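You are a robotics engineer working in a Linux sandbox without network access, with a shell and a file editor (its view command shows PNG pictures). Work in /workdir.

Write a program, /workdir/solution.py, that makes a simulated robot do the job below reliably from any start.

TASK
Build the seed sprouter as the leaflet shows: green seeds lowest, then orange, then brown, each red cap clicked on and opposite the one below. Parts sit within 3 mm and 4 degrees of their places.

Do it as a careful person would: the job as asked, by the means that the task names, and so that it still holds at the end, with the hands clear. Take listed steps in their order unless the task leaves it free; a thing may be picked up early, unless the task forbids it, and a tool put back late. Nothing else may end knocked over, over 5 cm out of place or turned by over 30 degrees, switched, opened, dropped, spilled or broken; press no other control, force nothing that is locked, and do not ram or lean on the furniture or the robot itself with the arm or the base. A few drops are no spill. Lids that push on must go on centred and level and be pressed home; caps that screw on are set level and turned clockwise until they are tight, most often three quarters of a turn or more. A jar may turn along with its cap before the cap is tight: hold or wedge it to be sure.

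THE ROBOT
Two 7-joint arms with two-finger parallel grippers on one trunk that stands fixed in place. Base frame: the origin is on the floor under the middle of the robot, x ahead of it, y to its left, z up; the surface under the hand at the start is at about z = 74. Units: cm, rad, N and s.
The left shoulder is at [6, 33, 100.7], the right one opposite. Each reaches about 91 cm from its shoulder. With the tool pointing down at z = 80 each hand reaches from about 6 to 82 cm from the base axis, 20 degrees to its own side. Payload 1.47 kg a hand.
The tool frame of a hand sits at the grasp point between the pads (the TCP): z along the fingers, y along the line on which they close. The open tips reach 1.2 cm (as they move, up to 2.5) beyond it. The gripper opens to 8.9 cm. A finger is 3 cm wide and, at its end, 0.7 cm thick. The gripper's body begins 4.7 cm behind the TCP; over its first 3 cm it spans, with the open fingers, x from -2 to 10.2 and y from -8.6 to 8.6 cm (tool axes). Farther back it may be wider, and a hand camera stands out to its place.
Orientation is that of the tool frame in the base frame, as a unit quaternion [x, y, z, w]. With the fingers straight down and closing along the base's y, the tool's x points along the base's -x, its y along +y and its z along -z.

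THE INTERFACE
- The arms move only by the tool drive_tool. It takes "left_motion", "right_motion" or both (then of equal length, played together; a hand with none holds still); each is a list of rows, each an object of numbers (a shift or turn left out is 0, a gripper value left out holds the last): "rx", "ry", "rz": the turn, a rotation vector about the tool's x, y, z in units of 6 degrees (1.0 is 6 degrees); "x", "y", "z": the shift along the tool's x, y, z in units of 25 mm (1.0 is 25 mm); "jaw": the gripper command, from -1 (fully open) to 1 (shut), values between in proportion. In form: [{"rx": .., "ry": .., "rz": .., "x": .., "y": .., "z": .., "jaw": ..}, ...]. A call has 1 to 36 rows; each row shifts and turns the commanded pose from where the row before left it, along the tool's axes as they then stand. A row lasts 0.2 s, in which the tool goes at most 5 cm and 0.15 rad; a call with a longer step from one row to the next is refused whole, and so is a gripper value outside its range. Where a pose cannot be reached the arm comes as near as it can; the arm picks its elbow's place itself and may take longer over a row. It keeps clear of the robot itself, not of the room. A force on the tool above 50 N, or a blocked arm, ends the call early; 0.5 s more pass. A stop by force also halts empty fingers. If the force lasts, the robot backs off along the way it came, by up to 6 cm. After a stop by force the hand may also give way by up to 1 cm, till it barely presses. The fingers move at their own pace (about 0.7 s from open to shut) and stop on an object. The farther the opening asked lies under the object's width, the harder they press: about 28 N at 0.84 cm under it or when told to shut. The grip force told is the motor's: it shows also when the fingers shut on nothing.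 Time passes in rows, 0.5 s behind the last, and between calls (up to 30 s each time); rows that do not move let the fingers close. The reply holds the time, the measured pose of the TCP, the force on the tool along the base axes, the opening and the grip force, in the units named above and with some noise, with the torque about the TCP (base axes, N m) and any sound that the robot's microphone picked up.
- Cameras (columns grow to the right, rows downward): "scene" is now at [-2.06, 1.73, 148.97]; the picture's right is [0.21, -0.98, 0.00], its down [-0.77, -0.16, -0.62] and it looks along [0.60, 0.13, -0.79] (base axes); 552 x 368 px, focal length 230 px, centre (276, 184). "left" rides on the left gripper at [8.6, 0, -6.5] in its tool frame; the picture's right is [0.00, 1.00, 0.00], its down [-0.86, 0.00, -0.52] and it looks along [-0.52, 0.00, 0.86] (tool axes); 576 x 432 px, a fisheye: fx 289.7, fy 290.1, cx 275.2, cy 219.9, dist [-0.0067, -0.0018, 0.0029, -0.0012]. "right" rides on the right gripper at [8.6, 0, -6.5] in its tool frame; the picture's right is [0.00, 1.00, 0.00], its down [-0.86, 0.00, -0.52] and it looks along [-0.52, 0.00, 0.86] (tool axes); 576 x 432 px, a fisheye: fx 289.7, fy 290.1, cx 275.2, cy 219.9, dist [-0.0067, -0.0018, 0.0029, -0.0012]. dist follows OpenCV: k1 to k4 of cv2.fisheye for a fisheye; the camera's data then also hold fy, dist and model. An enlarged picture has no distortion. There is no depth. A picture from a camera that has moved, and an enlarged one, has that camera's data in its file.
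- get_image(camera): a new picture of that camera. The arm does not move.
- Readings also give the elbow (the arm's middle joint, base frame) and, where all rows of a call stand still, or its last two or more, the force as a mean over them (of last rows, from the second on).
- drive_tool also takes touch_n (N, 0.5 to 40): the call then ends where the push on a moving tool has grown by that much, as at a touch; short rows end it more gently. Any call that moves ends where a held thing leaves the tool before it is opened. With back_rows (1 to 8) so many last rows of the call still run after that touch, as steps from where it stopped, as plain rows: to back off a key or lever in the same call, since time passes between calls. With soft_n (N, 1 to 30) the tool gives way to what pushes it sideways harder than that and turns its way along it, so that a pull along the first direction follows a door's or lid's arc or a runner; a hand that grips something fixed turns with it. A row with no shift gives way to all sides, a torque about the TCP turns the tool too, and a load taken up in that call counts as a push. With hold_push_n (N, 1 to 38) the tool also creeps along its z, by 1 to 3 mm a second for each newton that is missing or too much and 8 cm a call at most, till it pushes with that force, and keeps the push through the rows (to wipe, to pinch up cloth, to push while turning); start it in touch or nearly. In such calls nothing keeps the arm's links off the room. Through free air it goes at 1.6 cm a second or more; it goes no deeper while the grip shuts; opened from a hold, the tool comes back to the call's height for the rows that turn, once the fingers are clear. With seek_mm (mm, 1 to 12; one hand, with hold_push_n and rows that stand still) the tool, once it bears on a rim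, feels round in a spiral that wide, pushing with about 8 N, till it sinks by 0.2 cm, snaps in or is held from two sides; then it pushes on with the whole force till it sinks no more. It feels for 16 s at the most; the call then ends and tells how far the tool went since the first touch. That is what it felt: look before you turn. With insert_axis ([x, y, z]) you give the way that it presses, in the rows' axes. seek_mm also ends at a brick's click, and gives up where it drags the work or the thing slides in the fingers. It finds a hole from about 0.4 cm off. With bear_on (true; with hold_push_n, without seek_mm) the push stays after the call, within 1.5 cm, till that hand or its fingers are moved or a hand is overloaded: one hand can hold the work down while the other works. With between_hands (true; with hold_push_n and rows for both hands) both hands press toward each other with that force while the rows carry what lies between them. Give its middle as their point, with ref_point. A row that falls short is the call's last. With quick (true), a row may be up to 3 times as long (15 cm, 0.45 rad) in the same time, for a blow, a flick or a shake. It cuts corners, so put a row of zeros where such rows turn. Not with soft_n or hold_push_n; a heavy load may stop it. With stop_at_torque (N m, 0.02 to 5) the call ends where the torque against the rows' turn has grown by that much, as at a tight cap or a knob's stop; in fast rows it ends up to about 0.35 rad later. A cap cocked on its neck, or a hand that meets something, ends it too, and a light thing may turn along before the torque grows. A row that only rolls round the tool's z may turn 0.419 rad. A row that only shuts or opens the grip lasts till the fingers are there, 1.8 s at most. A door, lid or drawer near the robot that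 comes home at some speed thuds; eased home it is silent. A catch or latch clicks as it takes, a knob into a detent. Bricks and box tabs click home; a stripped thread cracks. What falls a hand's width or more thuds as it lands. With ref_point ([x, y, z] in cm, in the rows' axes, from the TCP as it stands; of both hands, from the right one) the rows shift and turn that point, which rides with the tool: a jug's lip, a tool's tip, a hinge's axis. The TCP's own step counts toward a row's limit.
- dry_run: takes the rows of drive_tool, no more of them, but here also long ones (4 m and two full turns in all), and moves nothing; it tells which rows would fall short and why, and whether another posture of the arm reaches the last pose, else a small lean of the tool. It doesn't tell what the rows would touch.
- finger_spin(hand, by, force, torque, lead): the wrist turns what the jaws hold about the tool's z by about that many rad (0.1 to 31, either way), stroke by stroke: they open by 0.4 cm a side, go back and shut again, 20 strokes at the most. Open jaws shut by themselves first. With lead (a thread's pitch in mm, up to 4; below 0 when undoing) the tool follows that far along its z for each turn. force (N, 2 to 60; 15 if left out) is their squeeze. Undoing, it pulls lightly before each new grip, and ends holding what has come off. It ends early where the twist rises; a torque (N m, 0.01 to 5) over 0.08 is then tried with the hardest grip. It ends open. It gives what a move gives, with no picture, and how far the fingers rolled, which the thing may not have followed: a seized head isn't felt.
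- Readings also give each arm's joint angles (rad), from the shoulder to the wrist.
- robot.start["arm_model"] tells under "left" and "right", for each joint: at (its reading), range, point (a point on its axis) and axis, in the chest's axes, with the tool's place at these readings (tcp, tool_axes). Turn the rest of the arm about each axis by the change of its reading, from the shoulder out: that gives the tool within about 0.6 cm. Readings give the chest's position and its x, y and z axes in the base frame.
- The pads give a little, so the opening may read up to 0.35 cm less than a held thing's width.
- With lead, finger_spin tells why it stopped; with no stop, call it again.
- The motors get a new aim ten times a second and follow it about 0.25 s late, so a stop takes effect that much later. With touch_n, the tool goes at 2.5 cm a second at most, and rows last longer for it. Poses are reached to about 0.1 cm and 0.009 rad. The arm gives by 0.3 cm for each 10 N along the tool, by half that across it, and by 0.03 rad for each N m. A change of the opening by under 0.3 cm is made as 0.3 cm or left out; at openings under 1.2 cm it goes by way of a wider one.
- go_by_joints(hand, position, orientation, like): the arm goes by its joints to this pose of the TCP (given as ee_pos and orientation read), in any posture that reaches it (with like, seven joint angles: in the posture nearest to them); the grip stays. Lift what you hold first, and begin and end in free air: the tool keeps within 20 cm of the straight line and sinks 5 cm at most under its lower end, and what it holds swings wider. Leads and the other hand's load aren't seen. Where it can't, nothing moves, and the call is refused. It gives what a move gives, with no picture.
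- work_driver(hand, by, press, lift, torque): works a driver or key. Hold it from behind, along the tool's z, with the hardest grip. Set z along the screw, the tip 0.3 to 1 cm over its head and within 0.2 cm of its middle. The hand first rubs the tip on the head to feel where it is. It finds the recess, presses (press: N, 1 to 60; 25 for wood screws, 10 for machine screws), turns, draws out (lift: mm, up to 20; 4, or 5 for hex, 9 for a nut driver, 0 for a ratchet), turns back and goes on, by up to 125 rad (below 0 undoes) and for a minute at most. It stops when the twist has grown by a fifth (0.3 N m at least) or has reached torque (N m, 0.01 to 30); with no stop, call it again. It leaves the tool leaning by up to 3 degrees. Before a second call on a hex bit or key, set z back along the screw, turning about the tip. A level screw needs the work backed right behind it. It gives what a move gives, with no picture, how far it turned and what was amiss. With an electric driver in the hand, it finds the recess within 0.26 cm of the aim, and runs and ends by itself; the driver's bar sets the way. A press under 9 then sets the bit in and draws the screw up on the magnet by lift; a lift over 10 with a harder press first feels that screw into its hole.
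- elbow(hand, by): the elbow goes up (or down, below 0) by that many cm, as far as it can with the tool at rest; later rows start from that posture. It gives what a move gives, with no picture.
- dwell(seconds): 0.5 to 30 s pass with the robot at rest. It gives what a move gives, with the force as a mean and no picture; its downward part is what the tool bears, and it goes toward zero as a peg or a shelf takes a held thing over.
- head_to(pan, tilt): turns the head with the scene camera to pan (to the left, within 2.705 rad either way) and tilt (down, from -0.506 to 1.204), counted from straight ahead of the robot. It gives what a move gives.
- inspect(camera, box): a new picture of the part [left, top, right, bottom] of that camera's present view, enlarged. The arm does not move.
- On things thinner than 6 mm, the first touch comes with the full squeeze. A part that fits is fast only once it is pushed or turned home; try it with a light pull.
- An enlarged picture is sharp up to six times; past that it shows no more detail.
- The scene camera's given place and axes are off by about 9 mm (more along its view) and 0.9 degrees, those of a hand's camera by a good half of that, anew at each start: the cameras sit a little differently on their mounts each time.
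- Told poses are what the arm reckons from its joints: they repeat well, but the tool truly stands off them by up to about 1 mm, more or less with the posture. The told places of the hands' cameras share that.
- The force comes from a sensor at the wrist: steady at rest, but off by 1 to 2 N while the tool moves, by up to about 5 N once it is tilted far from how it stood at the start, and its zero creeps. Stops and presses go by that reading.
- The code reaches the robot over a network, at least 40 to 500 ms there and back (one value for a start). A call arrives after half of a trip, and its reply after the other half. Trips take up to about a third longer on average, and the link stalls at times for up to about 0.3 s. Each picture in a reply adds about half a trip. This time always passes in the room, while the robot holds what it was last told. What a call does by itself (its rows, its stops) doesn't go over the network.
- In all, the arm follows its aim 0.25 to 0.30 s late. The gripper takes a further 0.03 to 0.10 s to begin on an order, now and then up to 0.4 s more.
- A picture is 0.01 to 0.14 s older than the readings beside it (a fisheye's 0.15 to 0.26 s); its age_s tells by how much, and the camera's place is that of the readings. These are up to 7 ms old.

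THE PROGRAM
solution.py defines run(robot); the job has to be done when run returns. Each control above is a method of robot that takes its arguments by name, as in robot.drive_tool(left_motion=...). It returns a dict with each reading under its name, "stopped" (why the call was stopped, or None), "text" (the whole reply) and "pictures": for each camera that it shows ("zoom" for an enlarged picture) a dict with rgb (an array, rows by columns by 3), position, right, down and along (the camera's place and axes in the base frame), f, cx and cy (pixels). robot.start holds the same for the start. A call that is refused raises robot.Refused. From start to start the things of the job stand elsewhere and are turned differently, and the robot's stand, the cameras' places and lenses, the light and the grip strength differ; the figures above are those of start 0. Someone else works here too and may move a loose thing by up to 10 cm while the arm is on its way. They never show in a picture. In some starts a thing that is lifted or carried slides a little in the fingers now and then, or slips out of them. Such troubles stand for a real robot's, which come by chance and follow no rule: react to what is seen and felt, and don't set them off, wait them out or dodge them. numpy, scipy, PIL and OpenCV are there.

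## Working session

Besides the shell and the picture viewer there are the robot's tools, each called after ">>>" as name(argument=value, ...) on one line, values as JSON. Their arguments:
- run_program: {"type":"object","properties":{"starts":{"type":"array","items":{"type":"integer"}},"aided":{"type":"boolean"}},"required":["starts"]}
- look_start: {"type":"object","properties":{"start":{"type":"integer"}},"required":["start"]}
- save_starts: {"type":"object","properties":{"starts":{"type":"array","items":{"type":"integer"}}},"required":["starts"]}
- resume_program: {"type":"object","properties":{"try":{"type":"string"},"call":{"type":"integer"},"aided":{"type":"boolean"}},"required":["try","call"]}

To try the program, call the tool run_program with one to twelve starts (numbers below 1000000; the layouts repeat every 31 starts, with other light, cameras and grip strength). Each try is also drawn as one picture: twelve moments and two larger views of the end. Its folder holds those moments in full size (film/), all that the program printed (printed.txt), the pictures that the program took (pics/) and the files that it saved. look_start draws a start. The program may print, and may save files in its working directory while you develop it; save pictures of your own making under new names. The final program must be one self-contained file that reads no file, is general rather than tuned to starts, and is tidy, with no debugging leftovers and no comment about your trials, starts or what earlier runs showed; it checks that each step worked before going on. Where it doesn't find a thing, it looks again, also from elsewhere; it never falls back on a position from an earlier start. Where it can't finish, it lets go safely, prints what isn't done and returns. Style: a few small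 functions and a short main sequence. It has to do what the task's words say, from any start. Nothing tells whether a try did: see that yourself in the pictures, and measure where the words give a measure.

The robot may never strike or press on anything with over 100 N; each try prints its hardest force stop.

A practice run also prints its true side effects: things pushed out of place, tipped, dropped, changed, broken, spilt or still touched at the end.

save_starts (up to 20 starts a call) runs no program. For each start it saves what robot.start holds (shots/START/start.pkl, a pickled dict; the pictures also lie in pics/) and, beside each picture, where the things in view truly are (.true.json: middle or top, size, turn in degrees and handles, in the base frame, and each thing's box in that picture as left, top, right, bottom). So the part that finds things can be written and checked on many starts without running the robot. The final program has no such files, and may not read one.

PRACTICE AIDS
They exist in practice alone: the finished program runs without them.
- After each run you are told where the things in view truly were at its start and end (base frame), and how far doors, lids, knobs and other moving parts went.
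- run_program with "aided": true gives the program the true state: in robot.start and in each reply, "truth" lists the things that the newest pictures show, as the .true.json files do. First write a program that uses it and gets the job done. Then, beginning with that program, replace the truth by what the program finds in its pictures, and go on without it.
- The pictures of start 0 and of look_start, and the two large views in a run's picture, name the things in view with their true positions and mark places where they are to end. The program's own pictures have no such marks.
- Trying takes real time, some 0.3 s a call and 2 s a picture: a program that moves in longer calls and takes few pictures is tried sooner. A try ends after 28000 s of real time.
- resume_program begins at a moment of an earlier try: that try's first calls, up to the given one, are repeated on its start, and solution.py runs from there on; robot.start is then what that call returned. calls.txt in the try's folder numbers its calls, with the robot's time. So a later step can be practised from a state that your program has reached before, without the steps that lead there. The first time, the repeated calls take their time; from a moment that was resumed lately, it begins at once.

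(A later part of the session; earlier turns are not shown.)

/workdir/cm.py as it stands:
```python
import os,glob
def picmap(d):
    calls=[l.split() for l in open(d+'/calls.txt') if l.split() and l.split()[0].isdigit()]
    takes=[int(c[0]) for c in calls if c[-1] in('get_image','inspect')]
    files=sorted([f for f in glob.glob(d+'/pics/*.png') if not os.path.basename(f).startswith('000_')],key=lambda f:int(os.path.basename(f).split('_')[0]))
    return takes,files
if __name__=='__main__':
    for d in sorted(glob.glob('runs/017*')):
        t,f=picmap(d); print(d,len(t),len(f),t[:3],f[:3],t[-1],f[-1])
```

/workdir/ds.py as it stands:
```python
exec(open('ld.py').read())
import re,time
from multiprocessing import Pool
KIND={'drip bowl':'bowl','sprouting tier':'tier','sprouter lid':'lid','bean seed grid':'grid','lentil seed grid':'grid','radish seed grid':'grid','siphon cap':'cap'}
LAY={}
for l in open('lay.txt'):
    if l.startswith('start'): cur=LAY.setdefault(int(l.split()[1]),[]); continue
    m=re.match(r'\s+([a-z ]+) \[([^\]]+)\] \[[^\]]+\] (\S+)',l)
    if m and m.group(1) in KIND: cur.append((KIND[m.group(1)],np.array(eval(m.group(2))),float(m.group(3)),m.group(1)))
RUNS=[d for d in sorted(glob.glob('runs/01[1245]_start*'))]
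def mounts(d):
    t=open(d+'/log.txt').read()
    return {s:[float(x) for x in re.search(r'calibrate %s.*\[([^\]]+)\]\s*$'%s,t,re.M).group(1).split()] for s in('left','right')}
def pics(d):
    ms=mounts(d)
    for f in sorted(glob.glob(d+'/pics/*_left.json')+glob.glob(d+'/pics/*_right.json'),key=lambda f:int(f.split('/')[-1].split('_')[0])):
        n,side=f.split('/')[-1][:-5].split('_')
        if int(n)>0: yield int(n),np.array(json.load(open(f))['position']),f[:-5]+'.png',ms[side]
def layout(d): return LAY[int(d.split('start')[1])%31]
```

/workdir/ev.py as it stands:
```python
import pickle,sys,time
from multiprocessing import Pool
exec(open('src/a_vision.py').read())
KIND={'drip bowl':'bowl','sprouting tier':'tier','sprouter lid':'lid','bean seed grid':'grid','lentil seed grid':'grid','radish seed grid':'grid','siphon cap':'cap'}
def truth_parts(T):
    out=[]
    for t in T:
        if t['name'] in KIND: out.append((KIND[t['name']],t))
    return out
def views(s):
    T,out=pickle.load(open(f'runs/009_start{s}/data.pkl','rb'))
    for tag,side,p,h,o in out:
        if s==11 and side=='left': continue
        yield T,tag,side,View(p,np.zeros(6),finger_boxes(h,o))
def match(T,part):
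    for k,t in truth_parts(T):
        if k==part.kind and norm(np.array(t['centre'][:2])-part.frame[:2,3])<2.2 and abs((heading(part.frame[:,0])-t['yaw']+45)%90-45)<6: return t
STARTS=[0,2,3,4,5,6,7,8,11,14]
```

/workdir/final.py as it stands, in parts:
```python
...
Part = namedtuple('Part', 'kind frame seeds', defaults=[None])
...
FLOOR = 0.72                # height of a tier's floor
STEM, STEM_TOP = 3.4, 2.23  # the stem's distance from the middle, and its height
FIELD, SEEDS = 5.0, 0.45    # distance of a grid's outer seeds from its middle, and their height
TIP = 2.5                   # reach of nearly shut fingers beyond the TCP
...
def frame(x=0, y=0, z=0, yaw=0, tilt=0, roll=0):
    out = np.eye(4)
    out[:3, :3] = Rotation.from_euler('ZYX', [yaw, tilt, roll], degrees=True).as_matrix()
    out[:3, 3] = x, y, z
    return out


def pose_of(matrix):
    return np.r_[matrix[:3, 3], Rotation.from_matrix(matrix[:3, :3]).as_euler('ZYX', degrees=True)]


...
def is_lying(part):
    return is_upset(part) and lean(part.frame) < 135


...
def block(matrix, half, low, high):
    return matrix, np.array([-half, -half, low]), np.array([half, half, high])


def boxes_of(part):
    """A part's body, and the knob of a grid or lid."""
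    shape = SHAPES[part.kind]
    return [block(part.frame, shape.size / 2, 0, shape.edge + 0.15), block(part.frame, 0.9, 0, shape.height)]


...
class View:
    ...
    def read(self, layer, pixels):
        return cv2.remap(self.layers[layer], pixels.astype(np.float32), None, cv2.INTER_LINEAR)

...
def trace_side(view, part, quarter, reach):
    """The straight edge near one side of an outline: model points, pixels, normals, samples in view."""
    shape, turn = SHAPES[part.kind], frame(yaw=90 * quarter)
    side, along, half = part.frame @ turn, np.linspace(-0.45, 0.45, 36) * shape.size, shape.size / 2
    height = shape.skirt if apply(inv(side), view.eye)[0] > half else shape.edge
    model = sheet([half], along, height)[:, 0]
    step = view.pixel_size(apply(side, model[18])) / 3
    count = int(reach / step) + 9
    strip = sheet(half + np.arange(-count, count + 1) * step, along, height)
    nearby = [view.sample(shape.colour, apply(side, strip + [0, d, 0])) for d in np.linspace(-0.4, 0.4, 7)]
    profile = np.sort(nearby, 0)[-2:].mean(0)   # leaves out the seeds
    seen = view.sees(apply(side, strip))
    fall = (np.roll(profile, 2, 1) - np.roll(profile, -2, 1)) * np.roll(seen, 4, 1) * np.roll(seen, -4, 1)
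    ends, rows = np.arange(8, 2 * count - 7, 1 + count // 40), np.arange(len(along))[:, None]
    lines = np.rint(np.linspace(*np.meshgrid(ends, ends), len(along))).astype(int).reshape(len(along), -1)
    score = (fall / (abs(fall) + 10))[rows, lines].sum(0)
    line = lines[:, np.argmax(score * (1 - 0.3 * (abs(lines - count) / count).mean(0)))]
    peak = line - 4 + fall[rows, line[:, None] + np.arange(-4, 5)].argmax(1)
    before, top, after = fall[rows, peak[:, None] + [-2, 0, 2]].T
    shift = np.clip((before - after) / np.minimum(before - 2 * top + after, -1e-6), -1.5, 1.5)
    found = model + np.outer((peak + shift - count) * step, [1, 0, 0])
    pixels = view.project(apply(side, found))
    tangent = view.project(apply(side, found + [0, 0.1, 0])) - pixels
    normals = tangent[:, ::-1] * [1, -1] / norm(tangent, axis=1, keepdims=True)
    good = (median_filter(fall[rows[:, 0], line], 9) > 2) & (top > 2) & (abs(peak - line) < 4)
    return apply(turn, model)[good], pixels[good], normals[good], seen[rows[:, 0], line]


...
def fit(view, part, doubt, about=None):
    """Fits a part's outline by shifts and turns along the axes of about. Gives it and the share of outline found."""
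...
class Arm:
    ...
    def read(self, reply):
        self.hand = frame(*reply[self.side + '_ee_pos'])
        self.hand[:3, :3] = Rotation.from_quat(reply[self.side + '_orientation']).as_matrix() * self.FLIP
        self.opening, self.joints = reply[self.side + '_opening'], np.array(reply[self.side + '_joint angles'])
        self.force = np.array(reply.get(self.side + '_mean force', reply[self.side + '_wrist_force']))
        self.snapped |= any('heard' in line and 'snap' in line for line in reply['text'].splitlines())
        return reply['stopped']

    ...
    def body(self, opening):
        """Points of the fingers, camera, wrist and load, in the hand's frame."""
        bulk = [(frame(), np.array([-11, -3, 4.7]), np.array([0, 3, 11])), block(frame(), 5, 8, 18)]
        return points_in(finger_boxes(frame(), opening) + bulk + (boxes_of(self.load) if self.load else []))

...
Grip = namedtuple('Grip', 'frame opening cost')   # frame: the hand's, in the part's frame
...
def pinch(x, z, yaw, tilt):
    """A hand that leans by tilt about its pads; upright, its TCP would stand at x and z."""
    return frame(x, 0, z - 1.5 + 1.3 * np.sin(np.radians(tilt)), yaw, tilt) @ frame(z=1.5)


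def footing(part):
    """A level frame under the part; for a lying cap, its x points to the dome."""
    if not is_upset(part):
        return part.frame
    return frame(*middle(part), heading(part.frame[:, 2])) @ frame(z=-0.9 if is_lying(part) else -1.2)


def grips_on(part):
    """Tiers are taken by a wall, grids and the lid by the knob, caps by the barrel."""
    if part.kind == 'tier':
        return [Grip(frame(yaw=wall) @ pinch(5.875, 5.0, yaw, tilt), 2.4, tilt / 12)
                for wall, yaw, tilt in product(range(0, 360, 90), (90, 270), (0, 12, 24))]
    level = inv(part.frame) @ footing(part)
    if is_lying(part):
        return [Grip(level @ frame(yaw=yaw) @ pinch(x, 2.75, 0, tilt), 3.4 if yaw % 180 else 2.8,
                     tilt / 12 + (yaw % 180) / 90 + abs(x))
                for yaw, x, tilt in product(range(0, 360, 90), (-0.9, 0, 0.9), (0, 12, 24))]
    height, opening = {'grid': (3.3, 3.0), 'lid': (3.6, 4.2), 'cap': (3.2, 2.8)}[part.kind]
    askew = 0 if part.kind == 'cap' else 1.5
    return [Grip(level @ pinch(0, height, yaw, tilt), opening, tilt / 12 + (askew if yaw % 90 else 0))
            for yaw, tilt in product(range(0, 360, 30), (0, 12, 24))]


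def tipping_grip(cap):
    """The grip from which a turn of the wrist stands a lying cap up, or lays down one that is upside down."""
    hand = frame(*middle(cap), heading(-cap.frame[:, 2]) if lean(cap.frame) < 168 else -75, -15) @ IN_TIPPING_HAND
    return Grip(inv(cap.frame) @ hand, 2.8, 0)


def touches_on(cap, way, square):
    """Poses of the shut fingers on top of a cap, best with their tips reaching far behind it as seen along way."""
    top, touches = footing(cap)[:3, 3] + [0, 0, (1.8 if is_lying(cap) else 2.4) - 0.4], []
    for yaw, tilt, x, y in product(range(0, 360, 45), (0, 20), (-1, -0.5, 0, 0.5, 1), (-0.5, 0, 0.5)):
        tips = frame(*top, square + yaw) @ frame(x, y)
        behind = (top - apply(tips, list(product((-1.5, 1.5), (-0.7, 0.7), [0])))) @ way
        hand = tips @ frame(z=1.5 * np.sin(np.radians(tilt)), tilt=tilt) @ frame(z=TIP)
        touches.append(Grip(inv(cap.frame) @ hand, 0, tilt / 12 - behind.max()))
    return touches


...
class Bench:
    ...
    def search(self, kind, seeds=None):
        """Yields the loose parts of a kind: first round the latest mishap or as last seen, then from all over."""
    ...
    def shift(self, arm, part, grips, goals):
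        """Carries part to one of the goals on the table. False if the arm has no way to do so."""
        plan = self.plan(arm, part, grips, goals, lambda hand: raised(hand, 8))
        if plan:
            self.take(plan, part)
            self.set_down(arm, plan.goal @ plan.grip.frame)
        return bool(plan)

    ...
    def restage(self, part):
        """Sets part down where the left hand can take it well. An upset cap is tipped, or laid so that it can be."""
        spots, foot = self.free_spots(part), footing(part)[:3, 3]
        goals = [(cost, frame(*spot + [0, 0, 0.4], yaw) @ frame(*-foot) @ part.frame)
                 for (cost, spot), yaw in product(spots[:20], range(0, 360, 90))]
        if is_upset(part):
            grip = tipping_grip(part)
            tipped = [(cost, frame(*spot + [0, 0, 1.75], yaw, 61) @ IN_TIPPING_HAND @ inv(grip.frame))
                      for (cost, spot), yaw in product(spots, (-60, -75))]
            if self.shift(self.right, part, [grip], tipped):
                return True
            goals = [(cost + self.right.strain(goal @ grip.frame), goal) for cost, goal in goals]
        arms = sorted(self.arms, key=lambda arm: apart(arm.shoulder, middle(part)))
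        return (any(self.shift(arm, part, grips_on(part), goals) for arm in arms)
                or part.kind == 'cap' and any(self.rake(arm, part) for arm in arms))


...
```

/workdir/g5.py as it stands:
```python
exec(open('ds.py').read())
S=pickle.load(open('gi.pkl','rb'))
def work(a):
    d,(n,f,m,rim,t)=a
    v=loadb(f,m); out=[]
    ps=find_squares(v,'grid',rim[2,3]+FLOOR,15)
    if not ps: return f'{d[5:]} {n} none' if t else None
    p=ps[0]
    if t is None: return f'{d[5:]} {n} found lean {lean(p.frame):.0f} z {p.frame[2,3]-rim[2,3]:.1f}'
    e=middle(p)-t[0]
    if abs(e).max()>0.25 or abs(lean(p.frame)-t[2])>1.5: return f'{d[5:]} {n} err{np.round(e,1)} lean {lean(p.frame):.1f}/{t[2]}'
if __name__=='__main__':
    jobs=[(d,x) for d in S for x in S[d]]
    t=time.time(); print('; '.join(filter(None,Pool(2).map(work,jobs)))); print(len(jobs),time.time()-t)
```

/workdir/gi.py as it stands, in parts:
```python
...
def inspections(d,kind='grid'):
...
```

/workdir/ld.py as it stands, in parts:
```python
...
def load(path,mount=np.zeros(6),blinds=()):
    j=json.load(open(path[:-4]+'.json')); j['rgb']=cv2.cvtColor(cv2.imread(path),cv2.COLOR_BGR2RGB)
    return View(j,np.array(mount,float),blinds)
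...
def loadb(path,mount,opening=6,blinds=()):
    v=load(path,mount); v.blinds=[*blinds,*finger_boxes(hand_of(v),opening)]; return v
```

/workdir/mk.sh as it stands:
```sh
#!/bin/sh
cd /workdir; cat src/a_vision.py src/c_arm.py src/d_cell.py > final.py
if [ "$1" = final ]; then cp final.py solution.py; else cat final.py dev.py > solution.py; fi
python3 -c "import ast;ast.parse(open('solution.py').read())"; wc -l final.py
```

View /workdir/a.png

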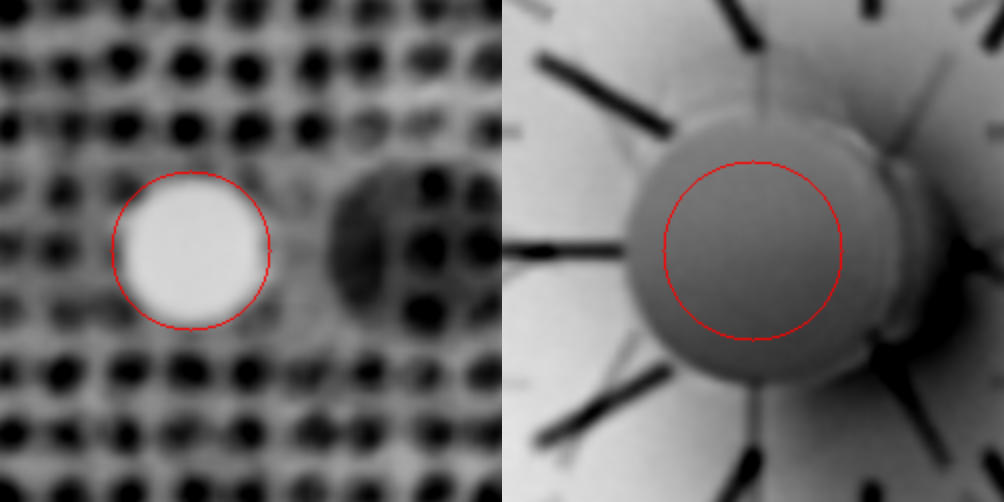

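```bash
cd /workdir && cp final.py final_old.py && python3 - <<'EOF'
p='src/a_vision.py'; s=open(p).read()
s=s.replace("""FIELD, SEEDS = 5.0, 0.45 ""","""KNOB = -0.6                 # place of a grid's knob along its x
FIELD, SEEDS = 5.0, 0.45 """)
s=s.replace("""    return [block(part.frame, shape.size / 2, 0, shape.edge + 0.15), block(part.frame, 0.9, 0, shape.height)]
""","""    knob = block(part.frame, min(shape.size / 2, 1.35), 0, shape.height)
    return [block(part.frame, shape.size / 2, 0, shape.edge + 0.15), knob]
""")
s=s.replace("""    profile = np.sort(nearby, 0)[-2:].mean(0)   # leaves out the seeds
""","""    profile, unrest = np.sort(nearby, 0)[-2:].mean(0), np.ptp(nearby, 0)   # the brightest lie between the seeds
""")
s=s.replace("""    ends, rows = np.arange(8""","""    fall *= np.roll(unrest, -4, 1) < 12 + 2 * abs(fall)                    # no seeds lie beyond the true edge
    ends, rows = np.arange(8""")
open(p,'w').write(s)

p='src/c_arm.py'; s=open(p).read()
s=s.replace("""        \"\"\"Points of the fingers, camera, wrist and load, in the hand's frame.\"\"\"
        bulk = [(frame(), np.array([-11, -3, 4.7]), np.array([0, 3, 11])), block(frame(), 5, 8, 18)]
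""","""        \"\"\"Points of the fingers and load, and with a margin of the palm, camera and wrist, in the hand's frame.\"\"\"
        knuckles = 6 + 0.42 * opening
        bulk = [(frame(), np.array([-3.3, -knuckles, 3.3]), np.array([3.3, knuckles, 9])),
                (frame(), np.array([-11.5, -2.5, 5]), np.array([0, 2.5, 12])), block(frame(), 6, 7.5, 19)]
""")
open(p,'w').write(s)

p='src/d_cell.py'; s=open(p).read()
s=s.replace("1.3 * np.sin(np.radians(tilt)), yaw, tilt)","1.3 * np.sin(np.radians(abs(tilt))), yaw, tilt)")
a=s.index('def grips_on'); b=s.index('def tipping_grip')
s=s[:a]+'''def grips_on(part, tilts=(0, 12, 24)):
    """Tiers are taken by a wall, grids and the lid by the knob, caps by the barrel."""
    if part.kind == 'tier':
        return [Grip(frame(yaw=wall) @ pinch(5.875, 5.0, yaw, tilt), 2.4, abs(tilt) / 12)
                for wall, yaw, tilt in product(range(0, 360, 90), (90, 270), tilts)]
    level = inv(part.frame) @ footing(part)
    if is_lying(part):
        return [Grip(level @ frame(yaw=yaw) @ pinch(x, 2.75, 0, tilt), 3.4 if yaw % 180 else 2.8,
                     abs(tilt) / 12 + (yaw % 180) / 90 + abs(x))
                for yaw, x, tilt in product(range(0, 360, 90), (-0.9, 0, 0.9), tilts)]
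    x, height, opening = {'grid': (KNOB, 3.3, 3.0), 'lid': (0, 3.6, 4.2), 'cap': (0, 3.2, 2.8)}[part.kind]
    askew = 0 if part.kind == 'cap' else 1.5
    return [Grip(level @ pinch(x, height, yaw, tilt), opening, abs(tilt) / 12 + (askew if yaw % 90 else 0))
            for yaw, tilt in product(range(0, 360, 30), tilts)]


'''+s[b:]
s=s.replace("product(range(0, 360, 45), (0, 20), (-1,","product(range(0, 360, 45), (-20, 0, 20), (-1,")
s=s.replace("frame(z=1.5 * np.sin(np.radians(tilt)), tilt=tilt)","frame(z=1.5 * np.sin(np.radians(abs(tilt))), tilt=tilt)")
s=s.replace("0, tilt / 12 - behind.max()))","0, abs(tilt) / 12 - behind.max()))")
s=s.replace("self.shift(arm, part, grips_on(part), goals)","self.shift(arm, part, grips_on(part, (-22, 0, 12, 24)), goals)")
open(p,'w').write(s)
EOF
./mk.sh; cat > h5.py <<'EOF'
import pickle,glob,numpy as np,time
from multiprocessing import Pool
A={};B={}
exec(open('final_old.py').read(),A); exec(open('final.py').read(),B)
np.set_printoptions(suppress=True,precision=2)
def work(f):
    pic,mount,blinds,part,doubt,about=pickle.load(open(f,'rb')); r=[]
    for M in (A,B): r.append(M['fit'](M['View'](pic,mount,blinds),M['Part'](*part),doubt,about))
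    d=A['pose_of'](np.linalg.inv(r[0][0].frame)@r[1][0].frame)
    return f,d,r[0][1],r[1][1]
if __name__=='__main__':
    fs=[f for f in sorted(glob.glob('runs/01[569]_start*/fit*.pkl')) if 'cap' not in f and not ('tier_H' in f)]
    R=Pool(2).map(work,fs)
    print(len(R),'median',np.median([abs(r[1]) for r in R],0),'p95',np.percentile([abs(r[1]) for r in R],95,0),'share',np.mean([r[2] for r in R]),np.mean([r[3] for r in R]))
    for f,d,a,b in R:
        if abs(d[:3]).max()>0.1 or b<a-0.12: print(f[5:],d,round(a,2),round(b,2))
EOF
python3 h5.py
```

```text
1133 final.py
522 median [0. 0. 0. 0. 0. 0.] p95 [0.01 0.   0.   0.03 0.06 0.08] share 0.9446783106407891 0.9374684602767729
015_start12/fit0690_grid_H.pkl [-0.16 -0.25  0.62 -0.54 -0.91 -1.86] 0.7 0.71
016_start36/fit0246_grid_H.pkl [-0.    0.   -0.   -0.    0.    0.01] 0.95 0.81
016_start9/fit0165_grid_H.pkl [ 0.16  0.25  0.54 -0.39  0.81  1.22] 0.7 0.64
016_start9/fit0172_grid_H.pkl [ 0.17  0.23  0.49 -0.26  0.2   0.82] 0.73 0.55
016_start9/fit0179_grid_H.pkl [ 0.19  0.26  0.55 -0.08 -0.43  0.5 ] 0.78 0.61
016_start9/fit0186_grid_H.pkl [ 0.19  0.26  0.56 -0.12 -0.45  0.59] 0.73 0.53
016_start9/fit0193_grid_H.pkl [ 0.15  0.29  0.52 -0.04  0.5   0.49] 0.76 0.59
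019_start65/fit0615_grid_H.pkl [ 0.13 -0.08  0.34 -0.27 -0.88  0.54] 0.69 0.7
019_start65/fit0622_grid_H.pkl [ 0.12 -0.08  0.32 -0.35 -1.05  0.66] 0.72 0.69
019_start65/fit0636_grid_H.pkl [ 0.55 -0.38  1.3  -0.84 -2.86  1.35] 0.71 0.7
019_start67/fit0337_grid_H.pkl [-0.1  -0.02  0.    0.04  0.12  0.3 ] 0.9 0.72
```

```bash
cd /workdir && python3 e4.py | grep -v ' cap d=' | cut -c1-120 | tail -30; python3 g5.py | tr ';' '\n' | grep -v 'found lean'
```

```text
{'n': 27, 'faced': 21, 'unfaced': 0, 'caps': 8}
{'n': 22, 'faced': 16, 'unfaced': 0, 'caps': 11}
{'n': 26, 'faced': 18, 'unfaced': 0, 'caps': 15}
{'n': 25, 'faced': 17, 'unfaced': 0, 'caps': 10}
{'n': 27, 'faced': 19, 'unfaced': 0, 'caps': 12}
{'n': 30, 'faced': 21, 'unfaced': 0, 'caps': 15}
{'n': 26, 'faced': 20, 'unfaced': 0, 'caps': 9}
{'n': 25, 'faced': 18, 'unfaced': 1, 'caps': 10}
{'n': 8, 'faced': 7, 'unfaced': 0, 'caps': 7}
14 radish seed grid FACING grid 19
{'n': 25, 'faced': 17, 'unfaced': 0, 'caps': 9}
279.4823033809662
016_start36 500 err[ 0.1 -0.   4. ] lean 0.1/0.0
 017_start37 1246 none
 017_start37 1252 none
 017_start37 1259 none
 017_start37 1265 none
 017_start37 1271 none
 017_start37 1284 none
 017_start37 1290 none
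 017_start37 1297 none
 017_start37 1303 none
 017_start37 1405 none
185 122.03660941123962
```

```bash
cd /workdir && cat > h6.py <<'EOF'
import glob,re,numpy as np
for d in sorted(glob.glob('runs/01[69]_start*')):
    L=open(d+'/log.txt').read().splitlines(); out=[]
    for i,l in enumerate(L):
        m=re.search(r'TESTDROP cap \[(.*)\]',l)
        if m:
            p=np.array(eval(m[1]))
            for l2 in L[i+1:]:
                m2=re.search(r'(study|inspect) = cap\((\S+) (\S+)',l2)
                if m2: q=np.array([float(m2[2]),float(m2[3])]); out.append(f'{p[0]:.0f},{p[1]:.0f},{p[2]:.0f}>{q[0]-p[0]:.0f},{q[1]-p[1]:.0f}'); break
    print(d[5:],' '.join(out))
EOF
python3 h6.py; grep -v -e press -e ' low ' runs/019_start62/log.txt | awk '$1>=420 && $1<=445' | cut -c1-170
```

```text
016_start14 
016_start33 57,-17,86>3,1 55,-13,86>-5,-3 49,-14,86>-7,-6 42,-17,86>-8,1 40,0,82>2,-5
016_start34 45,22,93>16,-26 61,26,92>-7,3 45,26,97>-0,-14
016_start36 74,17,90>8,4 46,-1,84>3,-23 37,-0,86>5,5
016_start37 
016_start38 46,10,87>-12,-4 48,14,88>-7,-5
016_start46 39,-8,84>4,-1 43,18,90>-8,-6 38,1,83>-0,8
016_start9 
019_start62 36,5,81>-0,0
019_start63 39,0,82>0,-0
019_start64 63,27,99>-8,-52
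019_start65 46,25,94>-1,6
019_start67 
019_start69 
 423   < scan [ 64.85 -19.17  75.6 ] = (right, view) c65,-19 gb74,-15 l68,38
 424  < study = cap(64.67 -18.89 75.90 | 27.7 89.1 0.0) err[-0.23  0.01  0.2 ] -2.3 tt89
 424  < plan = None
 427   < scan (44, 4) = (right, view) c65,-19 gb74,-15 l68,38
 428   < plan = right grip[  -1.9   -0.     2.1 -180.    74.1   -0. ] goal[ 38.5   0.7  74.6 120.   13.1  -0. ]
 431    fit KNOWN cap(64.73 -18.89 75.70 | 27.8 89.0 0.0) err[-0.17  0.01  0.  ] -2.2 tt89 share 1.00 step [ 0.06  0.   -0.2   0.14 -0.01  0.01]
 433    < feel [  65.5  -18.5   77.7 -152.2  -15.    -0. ] = 0.05 off [-0.04 -0.03] F [ 0.4 -0.4 -0.2]
 437    ~ TESTDROP cap [39.33, -0.48, 86.2]
 437    !! MISHAP set_down the cap slipped out of the fingers
 438   ~ drive_tool None heard: thud
 439   ~ joints [0.187, -0.717, -0.436, 2.381, -0.286, 1.436, -1.161]
 442  < inspect = None
 445  < scan (39.33, -0.48) = (left, view) gb74,-15 l68,38
```

View /workdir/runs/019_start62/pics/000_scene.png

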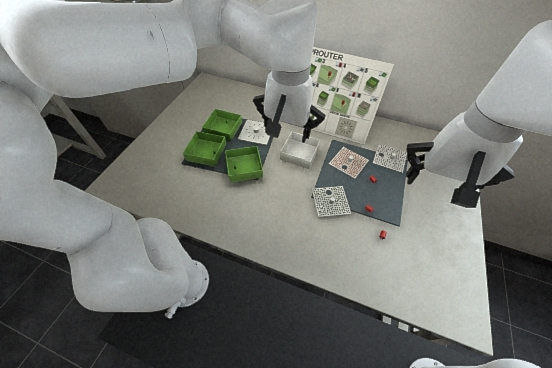

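```bash
cd /workdir && sed -i 's/^_STRESS = dict.*/_STRESS = {}/' dev.py && ./mk.sh
```

```text
1133 final.py
```

>>> run_program(starts=[93,95,97,99,101,102,103,104,105,106,107,108], aided=true)

```text
start 93: the program ran to its end; ended at 1336 s after 567 calls; force stops 0; side effects: none; picture: runs/022_start93/film.png
truly, at the start (base frame, cm): drip bowl middle [64.2, 18.5, 76.2], turned -92.0 degrees; sprouting tier middle [50.3, 51.8, 77.1], turned -83.0 degrees; bean seed grid middle [46.8, 1.7, 76.1], turned 28.0 degrees; sprouting tier middle [49.0, 35.1, 77.1], turned 124.0 degrees; lentil seed grid middle [66.2, -0.4, 76.1], turned 163.0 degrees; sprouting tier middle [64.4, 52.0, 77.1], turned 3.0 degrees; radish seed grid middle [74.4, -14.8, 76.1], turned 87.0 degrees; sprouter lid middle [67.5, 38.4, 76.4], turned -83.0 degrees; siphon cap middle [48.2, -10.8, 75.7], turned 66.0 degrees; siphon cap middle [41.0, -16.6, 74.9], turned -98.0 degrees; siphon cap middle [60.9, -10.1, 75.7], turned 48.0 degrees; seed board middle [61.0, -6.5, 74.4], turned -90.0 degrees; tier board middle [58.9, 45.1, 74.4], turned -83.0 degrees
truly, at the end (base frame, cm): drip bowl middle [63.4, 19.6, 76.2], turned -92.0 degrees; sprouting tier middle [63.5, 19.6, 84.2], turned -92.0 degrees; sprouting tier middle [63.4, 19.6, 80.2], turned 88.0 degrees; sprouting tier middle [63.5, 19.5, 88.2], turned 88.0 degrees; sprouter lid middle [63.4, 19.4, 91.5], turned -92.0 degrees; siphon cap middle [63.6, 22.9, 87.8], turned -92.0 degrees; tier board middle [58.9, 45.1, 74.4], turned -83.0 degrees
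truly, parts that move: light switch rocker turns from -7 (shut) to 7 (open) degrees: -7 at the start, -7 to -7 on the way, -7 at the end
calls 567 cpu 176

start 95: the program ran to its end; ended at 1175 s after 563 calls; force stops 0; side effects: none; picture: runs/022_start95/film.png
truly, at the start (base frame, cm): drip bowl middle [63.9, 17.9, 76.2], turned 89.0 degrees; sprouting tier middle [47.9, 50.4, 77.1], turned -84.0 degrees; bean seed grid middle [53.3, 1.2, 76.1], turned -90.0 degrees; sprouting tier middle [49.5, 35.1, 77.1], turned -84.0 degrees; lentil seed grid middle [67.3, -0.7, 76.1], turned -4.0 degrees; sprouting tier middle [63.2, 52.1, 77.1], turned -84.0 degrees; radish seed grid middle [68.3, -17.4, 76.1], turned 75.0 degrees; sprouter lid middle [64.8, 36.7, 76.4], turned -84.0 degrees; siphon cap middle [56.9, -13.5, 75.7], turned -163.0 degrees; siphon cap middle [54.1, -24.8, 74.9], turned -76.0 degrees; siphon cap middle [56.5, -17.7, 75.7], turned -40.0 degrees; seed board middle [61.0, -6.5, 74.4], turned -90.0 degrees
truly, at the end (base frame, cm): drip bowl middle [64.2, 17.9, 76.2], turned 90.0 degrees; sprouting tier middle [64.3, 17.9, 84.2], turned 90.0 degrees; sprouting tier middle [64.3, 17.9, 80.2], turned -90.0 degrees; sprouting tier middle [64.2, 18.0, 88.2], turned -90.0 degrees; sprouter lid middle [64.2, 18.1, 91.5], turned -90.0 degrees; siphon cap middle [64.2, 14.6, 87.8], turned -52.0 degrees; tier board middle [56.4, 43.6, 74.4], turned -84.0 degrees
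calls 563 cpu 173

start 97: the program ran to its end; ended at 1218 s after 515 calls; force stops 0; side effects: none; picture: runs/022_start97/film.png
truly, at the start (base frame, cm): drip bowl middle [64.3, 12.4, 76.2], turned 174.0 degrees; sprouting tier middle [51.9, 44.8, 77.1], turned -89.0 degrees; bean seed grid middle [49.1, -3.8, 76.1], turned 135.0 degrees; sprouting tier middle [52.3, 29.4, 77.1], turned -89.0 degrees; lentil seed grid middle [68.7, -3.8, 76.1], turned -90.0 degrees; sprouting tier middle [68.7, 47.2, 77.1], turned -21.0 degrees; radish seed grid middle [68.1, -16.8, 76.1], turned -173.0 degrees; sprouter lid middle [67.7, 29.8, 76.4], turned -89.0 degrees; siphon cap middle [47.6, -14.9, 75.7], turned 169.0 degrees; siphon cap middle [44.2, -23.9, 74.9], turned -93.0 degrees; siphon cap middle [56.3, -19.2, 76.0], turned -90.0 degrees; seed board middle [61.0, -11.5, 74.4], turned -90.0 degrees; tier board middle [59.8, 37.3, 74.4], turned -89.0 degrees
truly, at the end (base frame, cm): drip bowl middle [64.3, 12.5, 76.2], turned 176.0 degrees; sprouting tier middle [64.5, 12.4, 84.2], turned 86.0 degrees; sprouting tier middle [64.4, 12.4, 80.2], turned -94.0 degrees; sprouting tier middle [64.5, 12.4, 88.2], turned -94.0 degrees; sprouter lid middle [64.4, 12.3, 91.5], turned -94.0 degrees; siphon cap middle [64.2, 9.0, 87.8], turned -122.0 degrees; tier board middle [59.8, 37.3, 74.4], turned -89.0 degrees
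truly, parts that move: light switch rocker turns from -7 (shut) to 7 (open) degrees: -7 at the start, -7 to -7 on the way, -7 at the end
calls 515 cpu 150

start 99: the program ran to its end; ended at 1076 s after 480 calls; force stops 0; side effects: none; picture: runs/022_start99/film.png
truly, at the start (base frame, cm): drip bowl middle [57.4, 23.7, 76.2], turned -178.0 degrees; sprouting tier middle [53.3, 55.2, 77.1], turned -90.0 degrees; bean seed grid middle [52.7, 9.4, 76.1], turned 84.0 degrees; sprouting tier middle [53.3, 39.8, 77.1], turned -90.0 degrees; lentil seed grid middle [68.7, 6.2, 76.1], turned -90.0 degrees; sprouting tier middle [71.2, 56.9, 77.1], turned -55.0 degrees; radish seed grid middle [65.7, -8.7, 76.1], turned 171.0 degrees; sprouter lid middle [68.7, 39.8, 76.4], turned -90.0 degrees; siphon cap middle [43.3, -3.3, 74.9], turned 151.0 degrees; siphon cap middle [49.3, -9.3, 75.7], turned -175.0 degrees; siphon cap middle [56.3, -9.2, 76.0], turned -90.0 degrees; seed board middle [61.0, -1.5, 74.4], turned -90.0 degrees; tier board middle [61.0, 47.5, 74.4], turned -90.0 degrees
truly, at the end (base frame, cm): drip bowl middle [57.5, 23.4, 76.2], turned -179.0 degrees; sprouting tier middle [57.7, 23.5, 84.2], turned 91.0 degrees; sprouting tier middle [57.6, 23.4, 80.2], turned -89.0 degrees; sprouting tier middle [57.7, 23.5, 88.2], turned -89.0 degrees; sprouter lid middle [57.6, 23.4, 91.5], turned -89.0 degrees; siphon cap middle [57.8, 20.1, 87.8], turned -121.0 degrees; tier board middle [61.0, 47.5, 74.4], turned -90.0 degrees
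truly, parts that move: light switch rocker turns from -7 (shut) to 7 (open) degrees: -7 at the start, -7 to -7 on the way, -7 at the end
calls 480 cpu 129

start 101: the program ran to its end; ended at 1261 s after 629 calls; force stops 0; side effects: none; picture: runs/022_start101/film.png
truly, at the start (base frame, cm): drip bowl middle [57.5, 18.0, 76.2], turned -90.0 degrees; sprouting tier middle [53.3, 50.2, 77.1], turned -90.0 degrees; bean seed grid middle [47.6, 2.9, 76.1], turned 128.0 degrees; sprouting tier middle [53.1, 32.0, 77.1], turned 94.0 degrees; lentil seed grid middle [69.9, -1.5, 76.1], turned -91.0 degrees; sprouting tier middle [69.3, 53.6, 77.1], turned 106.0 degrees; radish seed grid middle [72.7, -18.3, 76.1], turned 127.0 degrees; sprouter lid middle [68.7, 34.8, 76.4], turned -90.0 degrees; siphon cap middle [52.5, -12.3, 75.7], turned 171.0 degrees; siphon cap middle [46.6, -20.7, 75.7], turned -161.0 degrees; siphon cap middle [60.3, -12.6, 75.7], turned 113.0 degrees; seed board middle [61.0, -6.5, 74.4], turned -90.0 degrees; tier board middle [61.0, 42.5, 74.4], turned -90.0 degrees
truly, at the end (base frame, cm): drip bowl middle [57.9, 18.1, 76.2], turned -89.0 degrees; sprouting tier middle [58.0, 18.0, 80.2], turned -89.0 degrees; sprouting tier middle [58.0, 18.1, 84.2], turned 91.0 degrees; sprouting tier middle [58.0, 18.1, 88.2], turned -89.0 degrees; sprouter lid middle [57.9, 18.1, 91.5], turned -89.0 degrees; siphon cap middle [58.0, 14.7, 87.8], turned -129.0 degrees; tier board middle [61.0, 42.5, 74.4], turned -90.0 degrees
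truly, parts that move: light switch rocker turns from -7 (shut) to 7 (open) degrees: -7 at the start, -7 to -7 on the way, -7 at the end
calls 629 cpu 160

start 102: the program ran to its end; ended at 1017 s after 475 calls; force stops 0; side effects: none; picture: runs/022_start102/film.png
truly, at the start (base frame, cm): drip bowl middle [54.6, 22.4, 76.2], turned -1.0 degrees; sprouting tier middle [53.3, 55.2, 77.1], turned -90.0 degrees; bean seed grid middle [53.3, 6.2, 76.1], turned -90.0 degrees; sprouting tier middle [46.6, 39.0, 77.1], turned 120.0 degrees; lentil seed grid middle [68.7, 6.2, 76.1], turned -90.0 degrees; sprouting tier middle [67.3, 57.7, 77.1], turned -1.0 degrees; radish seed grid middle [68.0, -7.2, 76.1], turned -171.0 degrees; sprouter lid middle [68.7, 39.8, 76.4], turned -90.0 degrees; siphon cap middle [53.8, -3.0, 75.7], turned -85.0 degrees; siphon cap middle [40.6, -10.8, 74.9], turned -41.0 degrees; siphon cap middle [58.9, -4.7, 75.7], turned -155.0 degrees; tier board middle [61.0, 47.5, 74.4], turned -90.0 degrees; seed board middle [61.0, -1.5, 74.4], turned -90.0 degrees; sprouter leaflet middle [89.1, 13.5, 87.3], turned -90.0 degrees
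truly, at the end (base frame, cm): drip bowl middle [55.0, 22.3, 76.2], turned -1.0 degrees; sprouting tier middle [55.1, 22.4, 84.2], turned -91.0 degrees; sprouting tier middle [55.1, 22.4, 80.2], turned 89.0 degrees; sprouting tier middle [55.0, 22.5, 88.2], turned 89.0 degrees; sprouter lid middle [55.0, 22.4, 91.5], turned -91.0 degrees; siphon cap middle [55.1, 25.9, 87.8], turned -148.0 degrees; tier board middle [61.0, 47.5, 74.4], turned -90.0 degrees
calls 475 cpu 129

start 103: the program ran to its end; ended at 1044 s after 481 calls; force stops 0; side effects: none; picture: runs/022_start103/film.png
truly, at the start (base frame, cm): drip bowl middle [57.3, 28.5, 76.2], turned -90.0 degrees; sprouting tier middle [52.9, 61.1, 77.1], turned -89.0 degrees; bean seed grid middle [49.1, 14.2, 76.1], turned 101.0 degrees; sprouting tier middle [48.3, 46.2, 77.1], turned -1.0 degrees; lentil seed grid middle [68.7, 11.2, 76.1], turned -90.0 degrees; sprouting tier middle [72.4, 64.4, 77.1], turned -103.0 degrees; radish seed grid middle [72.7, -7.1, 76.1], turned 10.0 degrees; sprouter lid middle [68.5, 45.8, 76.4], turned -89.0 degrees; siphon cap middle [51.5, 2.0, 75.7], turned -1.0 degrees; siphon cap middle [48.3, -17.6, 74.9], turned -144.0 degrees; siphon cap middle [59.1, -4.1, 75.7], turned 145.0 degrees; seed board middle [61.0, 3.5, 74.4], turned -90.0 degrees; tier board middle [60.7, 53.4, 74.4], turned -89.0 degrees
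truly, at the end (base frame, cm): drip bowl middle [57.7, 28.5, 76.2], turned -89.0 degrees; sprouting tier middle [57.8, 28.5, 84.2], turned 90.0 degrees; sprouting tier middle [57.8, 28.5, 80.2], turned -90.0 degrees; sprouting tier middle [57.9, 28.6, 88.2], turned -90.0 degrees; sprouter lid middle [57.9, 28.5, 91.5], turned -90.0 degrees; siphon cap middle [57.9, 25.2, 87.8], turned 38.0 degrees; tier board middle [60.7, 53.4, 74.4], turned -89.0 degrees
truly, parts that move: light switch rocker turns from -7 (shut) to 7 (open) degrees: -7 at the start, -7 to -7 on the way, -7 at the end
calls 481 cpu 160

start 104: the program ran to its end; ended at 961 s after 430 calls; force stops 0; side effects: none; picture: runs/022_start104/film.png
truly, at the start (base frame, cm): drip bowl middle [54.5, 27.0, 76.2], turned -7.0 degrees; sprouting tier middle [48.8, 58.5, 77.1], turned -90.0 degrees; bean seed grid middle [53.3, 11.2, 76.1], turned -90.0 degrees; sprouting tier middle [48.8, 43.1, 77.1], turned -90.0 degrees; lentil seed grid middle [70.5, 11.8, 76.1], turned -98.0 degrees; sprouting tier middle [64.9, 60.6, 77.1], turned 5.0 degrees; radish seed grid middle [72.1, -4.6, 76.1], turned 0.0 degrees; sprouter lid middle [64.2, 43.2, 76.4], turned -90.0 degrees; siphon cap middle [42.1, 8.9, 74.9], turned 144.0 degrees; siphon cap middle [44.4, -6.3, 74.9], turned -89.0 degrees; siphon cap middle [56.3, -4.2, 76.0], turned -90.0 degrees; tier board middle [56.5, 50.9, 74.4], turned -90.0 degrees; seed board middle [61.0, 3.5, 74.4], turned -90.0 degrees; sprouter leaflet middle [88.6, 27.3, 87.3], turned -91.0 degrees
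truly, at the end (base frame, cm): drip bowl middle [54.6, 27.1, 76.2], turned -8.0 degrees; sprouting tier middle [54.7, 27.1, 84.2], turned 82.0 degrees; sprouting tier middle [54.7, 27.0, 80.2], turned -98.0 degrees; sprouting tier middle [54.7, 27.0, 88.2], turned -97.0 degrees; sprouter lid middle [54.7, 27.0, 91.5], turned -97.0 degrees; siphon cap middle [54.3, 23.7, 87.8], turned -66.0 degrees; tier board middle [56.5, 50.9, 74.4], turned -90.0 degrees
calls 430 cpu 113

start 105: the program ran to its end; ended at 1092 s after 509 calls; force stops 0; side effects: none; picture: runs/022_start105/film.png
truly, at the start (base frame, cm): drip bowl middle [57.5, 13.0, 76.2], turned -90.0 degrees; sprouting tier middle [47.9, 45.2, 77.1], turned -82.0 degrees; bean seed grid middle [53.3, -3.8, 76.1], turned -90.0 degrees; sprouting tier middle [47.1, 28.3, 77.1], turned -24.0 degrees; lentil seed grid middle [70.7, -2.0, 76.1], turned -81.0 degrees; sprouting tier middle [65.4, 49.8, 77.1], turned -120.0 degrees; radish seed grid middle [73.0, -21.0, 76.1], turned 38.0 degrees; sprouter lid middle [65.4, 32.1, 76.4], turned -82.0 degrees; siphon cap middle [44.1, -7.9, 74.9], turned 163.0 degrees; siphon cap middle [48.0, -24.2, 75.7], turned -21.0 degrees; siphon cap middle [58.8, -16.2, 75.7], turned 46.0 degrees; seed board middle [61.0, -11.5, 74.4], turned -90.0 degrees; tier board middle [56.7, 38.6, 74.4], turned -82.0 degrees
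truly, at the end (base frame, cm): drip bowl middle [57.7, 12.8, 76.2], turned -89.0 degrees; sprouting tier middle [57.8, 12.8, 84.2], turned 91.0 degrees; sprouting tier middle [57.7, 12.8, 80.2], turned -89.0 degrees; sprouting tier middle [57.8, 12.8, 88.2], turned -89.0 degrees; sprouter lid middle [57.8, 12.7, 91.5], turned -89.0 degrees; siphon cap middle [57.9, 9.4, 87.8], turned -117.0 degrees; tier board middle [56.7, 38.6, 74.4], turned -82.0 degrees
truly, parts that move: light switch rocker turns from -7 (shut) to 7 (open) degrees: -7 at the start, -7 to -7 on the way, -7 at the end
calls 509 cpu 146

start 106: the program ran to its end; ended at 992 s after 461 calls; force stops 0; side effects: none; picture: runs/022_start106/film.png
truly, at the start (base frame, cm): drip bowl middle [59.2, 17.0, 76.2], turned -91.0 degrees; sprouting tier middle [49.3, 48.5, 77.1], turned -91.0 degrees; bean seed grid middle [53.0, 2.0, 76.1], turned -91.0 degrees; sprouting tier middle [49.1, 33.1, 77.1], turned -91.0 degrees; lentil seed grid middle [66.1, 3.1, 76.1], turned 180.0 degrees; sprouting tier middle [66.8, 50.4, 77.1], turned -52.0 degrees; radish seed grid middle [71.4, -17.7, 76.1], turned -22.0 degrees; sprouter lid middle [64.5, 33.0, 76.4], turned -91.0 degrees; siphon cap middle [53.8, -8.5, 75.7], turned 18.0 degrees; siphon cap middle [50.2, -19.2, 75.7], turned 3.0 degrees; siphon cap middle [56.4, -17.3, 75.7], turned -84.0 degrees; seed board middle [60.5, -5.9, 74.4], turned -91.0 degrees; tier board middle [56.9, 40.8, 74.4], turned -91.0 degrees
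truly, at the end (base frame, cm): drip bowl middle [59.2, 16.8, 76.2], turned -91.0 degrees; sprouting tier middle [59.3, 16.8, 84.2], turned 89.0 degrees; sprouting tier middle [59.2, 16.8, 80.2], turned -91.0 degrees; sprouting tier middle [59.2, 16.9, 88.2], turned -91.0 degrees; sprouter lid middle [59.2, 16.8, 91.5], turned -91.0 degrees; siphon cap middle [59.2, 13.5, 87.8], turned -133.0 degrees; tier board middle [56.9, 40.8, 74.4], turned -91.0 degrees
calls 461 cpu 127

start 107: the program ran to its end; ended at 959 s after 443 calls; force stops 0; side effects: none; picture: runs/022_start107/film.png
truly, at the start (base frame, cm): drip bowl middle [58.7, 8.4, 76.2], turned -15.0 degrees; sprouting tier middle [47.5, 41.5, 77.1], turned -81.0 degrees; bean seed grid middle [51.6, -6.8, 76.1], turned 92.0 degrees; sprouting tier middle [46.8, 24.5, 77.1], turned 11.0 degrees; lentil seed grid middle [68.7, -8.8, 76.1], turned -90.0 degrees; sprouting tier middle [67.3, 44.2, 77.1], turned -101.0 degrees; radish seed grid middle [68.6, -27.3, 76.1], turned -73.0 degrees; sprouter lid middle [65.0, 28.6, 76.4], turned -81.0 degrees; siphon cap middle [56.3, -17.4, 75.7], turned -30.0 degrees; siphon cap middle [43.6, -35.2, 74.9], turned -114.0 degrees; siphon cap middle [56.3, -24.2, 76.0], turned -90.0 degrees; seed board middle [61.0, -16.5, 74.4], turned -90.0 degrees; tier board middle [56.3, 35.1, 74.4], turned -81.0 degrees
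truly, at the end (base frame, cm): drip bowl middle [59.0, 8.2, 76.2], turned -15.0 degrees; sprouting tier middle [59.0, 8.1, 84.2], turned -105.0 degrees; sprouting tier middle [59.0, 8.2, 80.2], turned 75.0 degrees; sprouting tier middle [59.0, 8.1, 88.2], turned 75.0 degrees; sprouter lid middle [59.0, 8.0, 91.5], turned -105.0 degrees; siphon cap middle [59.9, 11.4, 87.8], turned -22.0 degrees; tier board middle [56.3, 35.1, 74.4], turned -81.0 degrees
truly, parts that move: light switch rocker turns from -7 (shut) to 7 (open) degrees: -7 at the start, -7 to -7 on the way, -7 at the end
calls 443 cpu 116

start 108: the program ran to its end; ended at 1043 s after 485 calls; force stops 0; side effects: none; picture: runs/022_start108/film.png
truly, at the start (base frame, cm): drip bowl middle [56.1, 18.2, 76.2], turned -88.0 degrees; sprouting tier middle [53.3, 50.2, 77.1], turned -90.0 degrees; bean seed grid middle [47.7, 2.4, 76.1], turned 93.0 degrees; sprouting tier middle [50.1, 33.8, 77.1], turned -24.0 degrees; lentil seed grid middle [66.7, 0.0, 76.1], turned 91.0 degrees; sprouting tier middle [71.3, 54.6, 77.1], turned 67.0 degrees; radish seed grid middle [68.1, -13.2, 76.1], turned -89.0 degrees; sprouter lid middle [68.7, 34.8, 76.4], turned -90.0 degrees; siphon cap middle [51.5, -10.4, 75.7], turned 95.0 degrees; siphon cap middle [54.2, -19.9, 75.7], turned 21.0 degrees; siphon cap middle [59.1, -8.7, 75.7], turned -145.0 degrees; tier board middle [61.0, 42.5, 74.4], turned -90.0 degrees; sprouter leaflet middle [88.5, 18.7, 87.3], turned -92.0 degrees; seed board middle [60.3, -5.6, 74.4], turned -89.0 degrees
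truly, at the end (base frame, cm): drip bowl middle [55.9, 18.0, 76.2], turned -88.0 degrees; sprouting tier middle [56.0, 18.0, 84.2], turned 92.0 degrees; sprouting tier middle [56.0, 17.9, 80.2], turned -88.0 degrees; sprouting tier middle [56.0, 18.1, 88.2], turned -88.0 degrees; sprouter lid middle [56.0, 18.1, 91.5], turned -87.0 degrees; siphon cap middle [56.2, 14.7, 87.8], turned -51.0 degrees; tier board middle [61.0, 42.5, 74.4], turned -90.0 degrees
calls 485 cpu 132
```

```bash
cd /workdir; for d in runs/022_*; do echo -n "${d:9}: "; grep -e MISHAP -e '~ drive' -e 'rake =' $d/log.txt | grep -v -e snap -e 'left the tool' | sed -e 's/  */ /g; s/!! MISHAP/!!/; s/out of the fingers//; s/the //g' | cut -c1-70 | tr '\n' ';' | cut -c1-600; echo " snaps $(grep -c snap $d/log.txt)"; done
cat > h7.py <<'EOF'
exec(open('gi.py').read().split("if __name__")[0])
def work(d):
    out=[]
    for n,f,m,rim,t in inspections(d):
        if t is None: continue
        v=loadb(f,m); r,s1=fit(v,Part('tier',rim),np.array([1,1,.3,3,.1,.1])); g,s2=fit(v,Part('grid',r.frame@frame(z=FLOOR)),np.array([1,1,.1,3,.1,.1]))
        if s2>0.8: out.append(np.r_[(g.frame-r.frame)[:2,3],pose_of(inv(r.frame)@g.frame)[[0,1,3]],t[0][:2]-g.frame[:2,3]])
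    return out
if __name__=='__main__':
    R=np.array(sum(Pool(2).map(work,sorted(glob.glob(sys.argv[1]))),[]))
    print(len(R),'base xy, tier xy, yaw, truth-fit'); print('mean',R.mean(0),'sd',R.std(0),'max',abs(R).max(0)); print(np.sort(np.round(R[:,2:4].ravel(),2)))
EOF
python3 h7.py 'runs/022*'
```

```text
start101:  222 !! set_down cap slipped ; 305 !! fit_in cap slipped ;
 snaps 3
start102:  snaps 3
start103:  92 !! take fingers missed cap;
 snaps 3
start104:  376 !! fit_in grid slipped ;
 snaps 3
start105:  455 !! fit_in grid slipped ;
 snaps 3
start106:  snaps 3
start107:  snaps 3
start108:  snaps 3
start93:  246 !! take cap slipped ; 335 !! take fingers missed grid; 494 !! take grid slipped ; 513 !! fit_in grid slipped ;
 snaps 3
start95:  481 !! fit_in grid slipped ; 531 !! fit_in lid slipped ;
 snaps 3
start97:  26 !! calibrate views of right camera do not agree; 47 !! calibrate views of right camera do not agree; 68 !! calibrate views of right camera do not agree; 89 !! calibrate views of right camera do not agree;
 snaps 3
start99:  snaps 3
36 base xy, tier xy, yaw, truth-fit
mean [ 0.03  0.   -0.01  0.01 -0.03 -0.01  0.04] sd [0.05 0.06 0.06 0.05 0.23 0.07 0.06] max [0.12 0.13 0.14 0.12 0.95 0.19 0.14]
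[-0.14 -0.12 -0.12 -0.09 -0.09 -0.09 -0.08 -0.07 -0.07 -0.07 -0.06 -0.06 -0.05 -0.05 -0.05 -0.04 -0.04 -0.04 -0.04 -0.04 -0.03 -0.03 -0.02 -0.01 -0.01 -0.01 -0.01 -0.01 -0.01 -0.01 -0.01 -0.01  0.
  0.   -0.    0.    0.    0.   -0.    0.    0.    0.01  0.01  0.02  0.02  0.02  0.02  0.02  0.02  0.03  0.03  0.03  0.03  0.03  0.03  0.04  0.04  0.04  0.05  0.05  0.06  0.07  0.07  0.08  0.08  0.09
  0.09  0.09  0.09  0.09  0.1   0.13]
```

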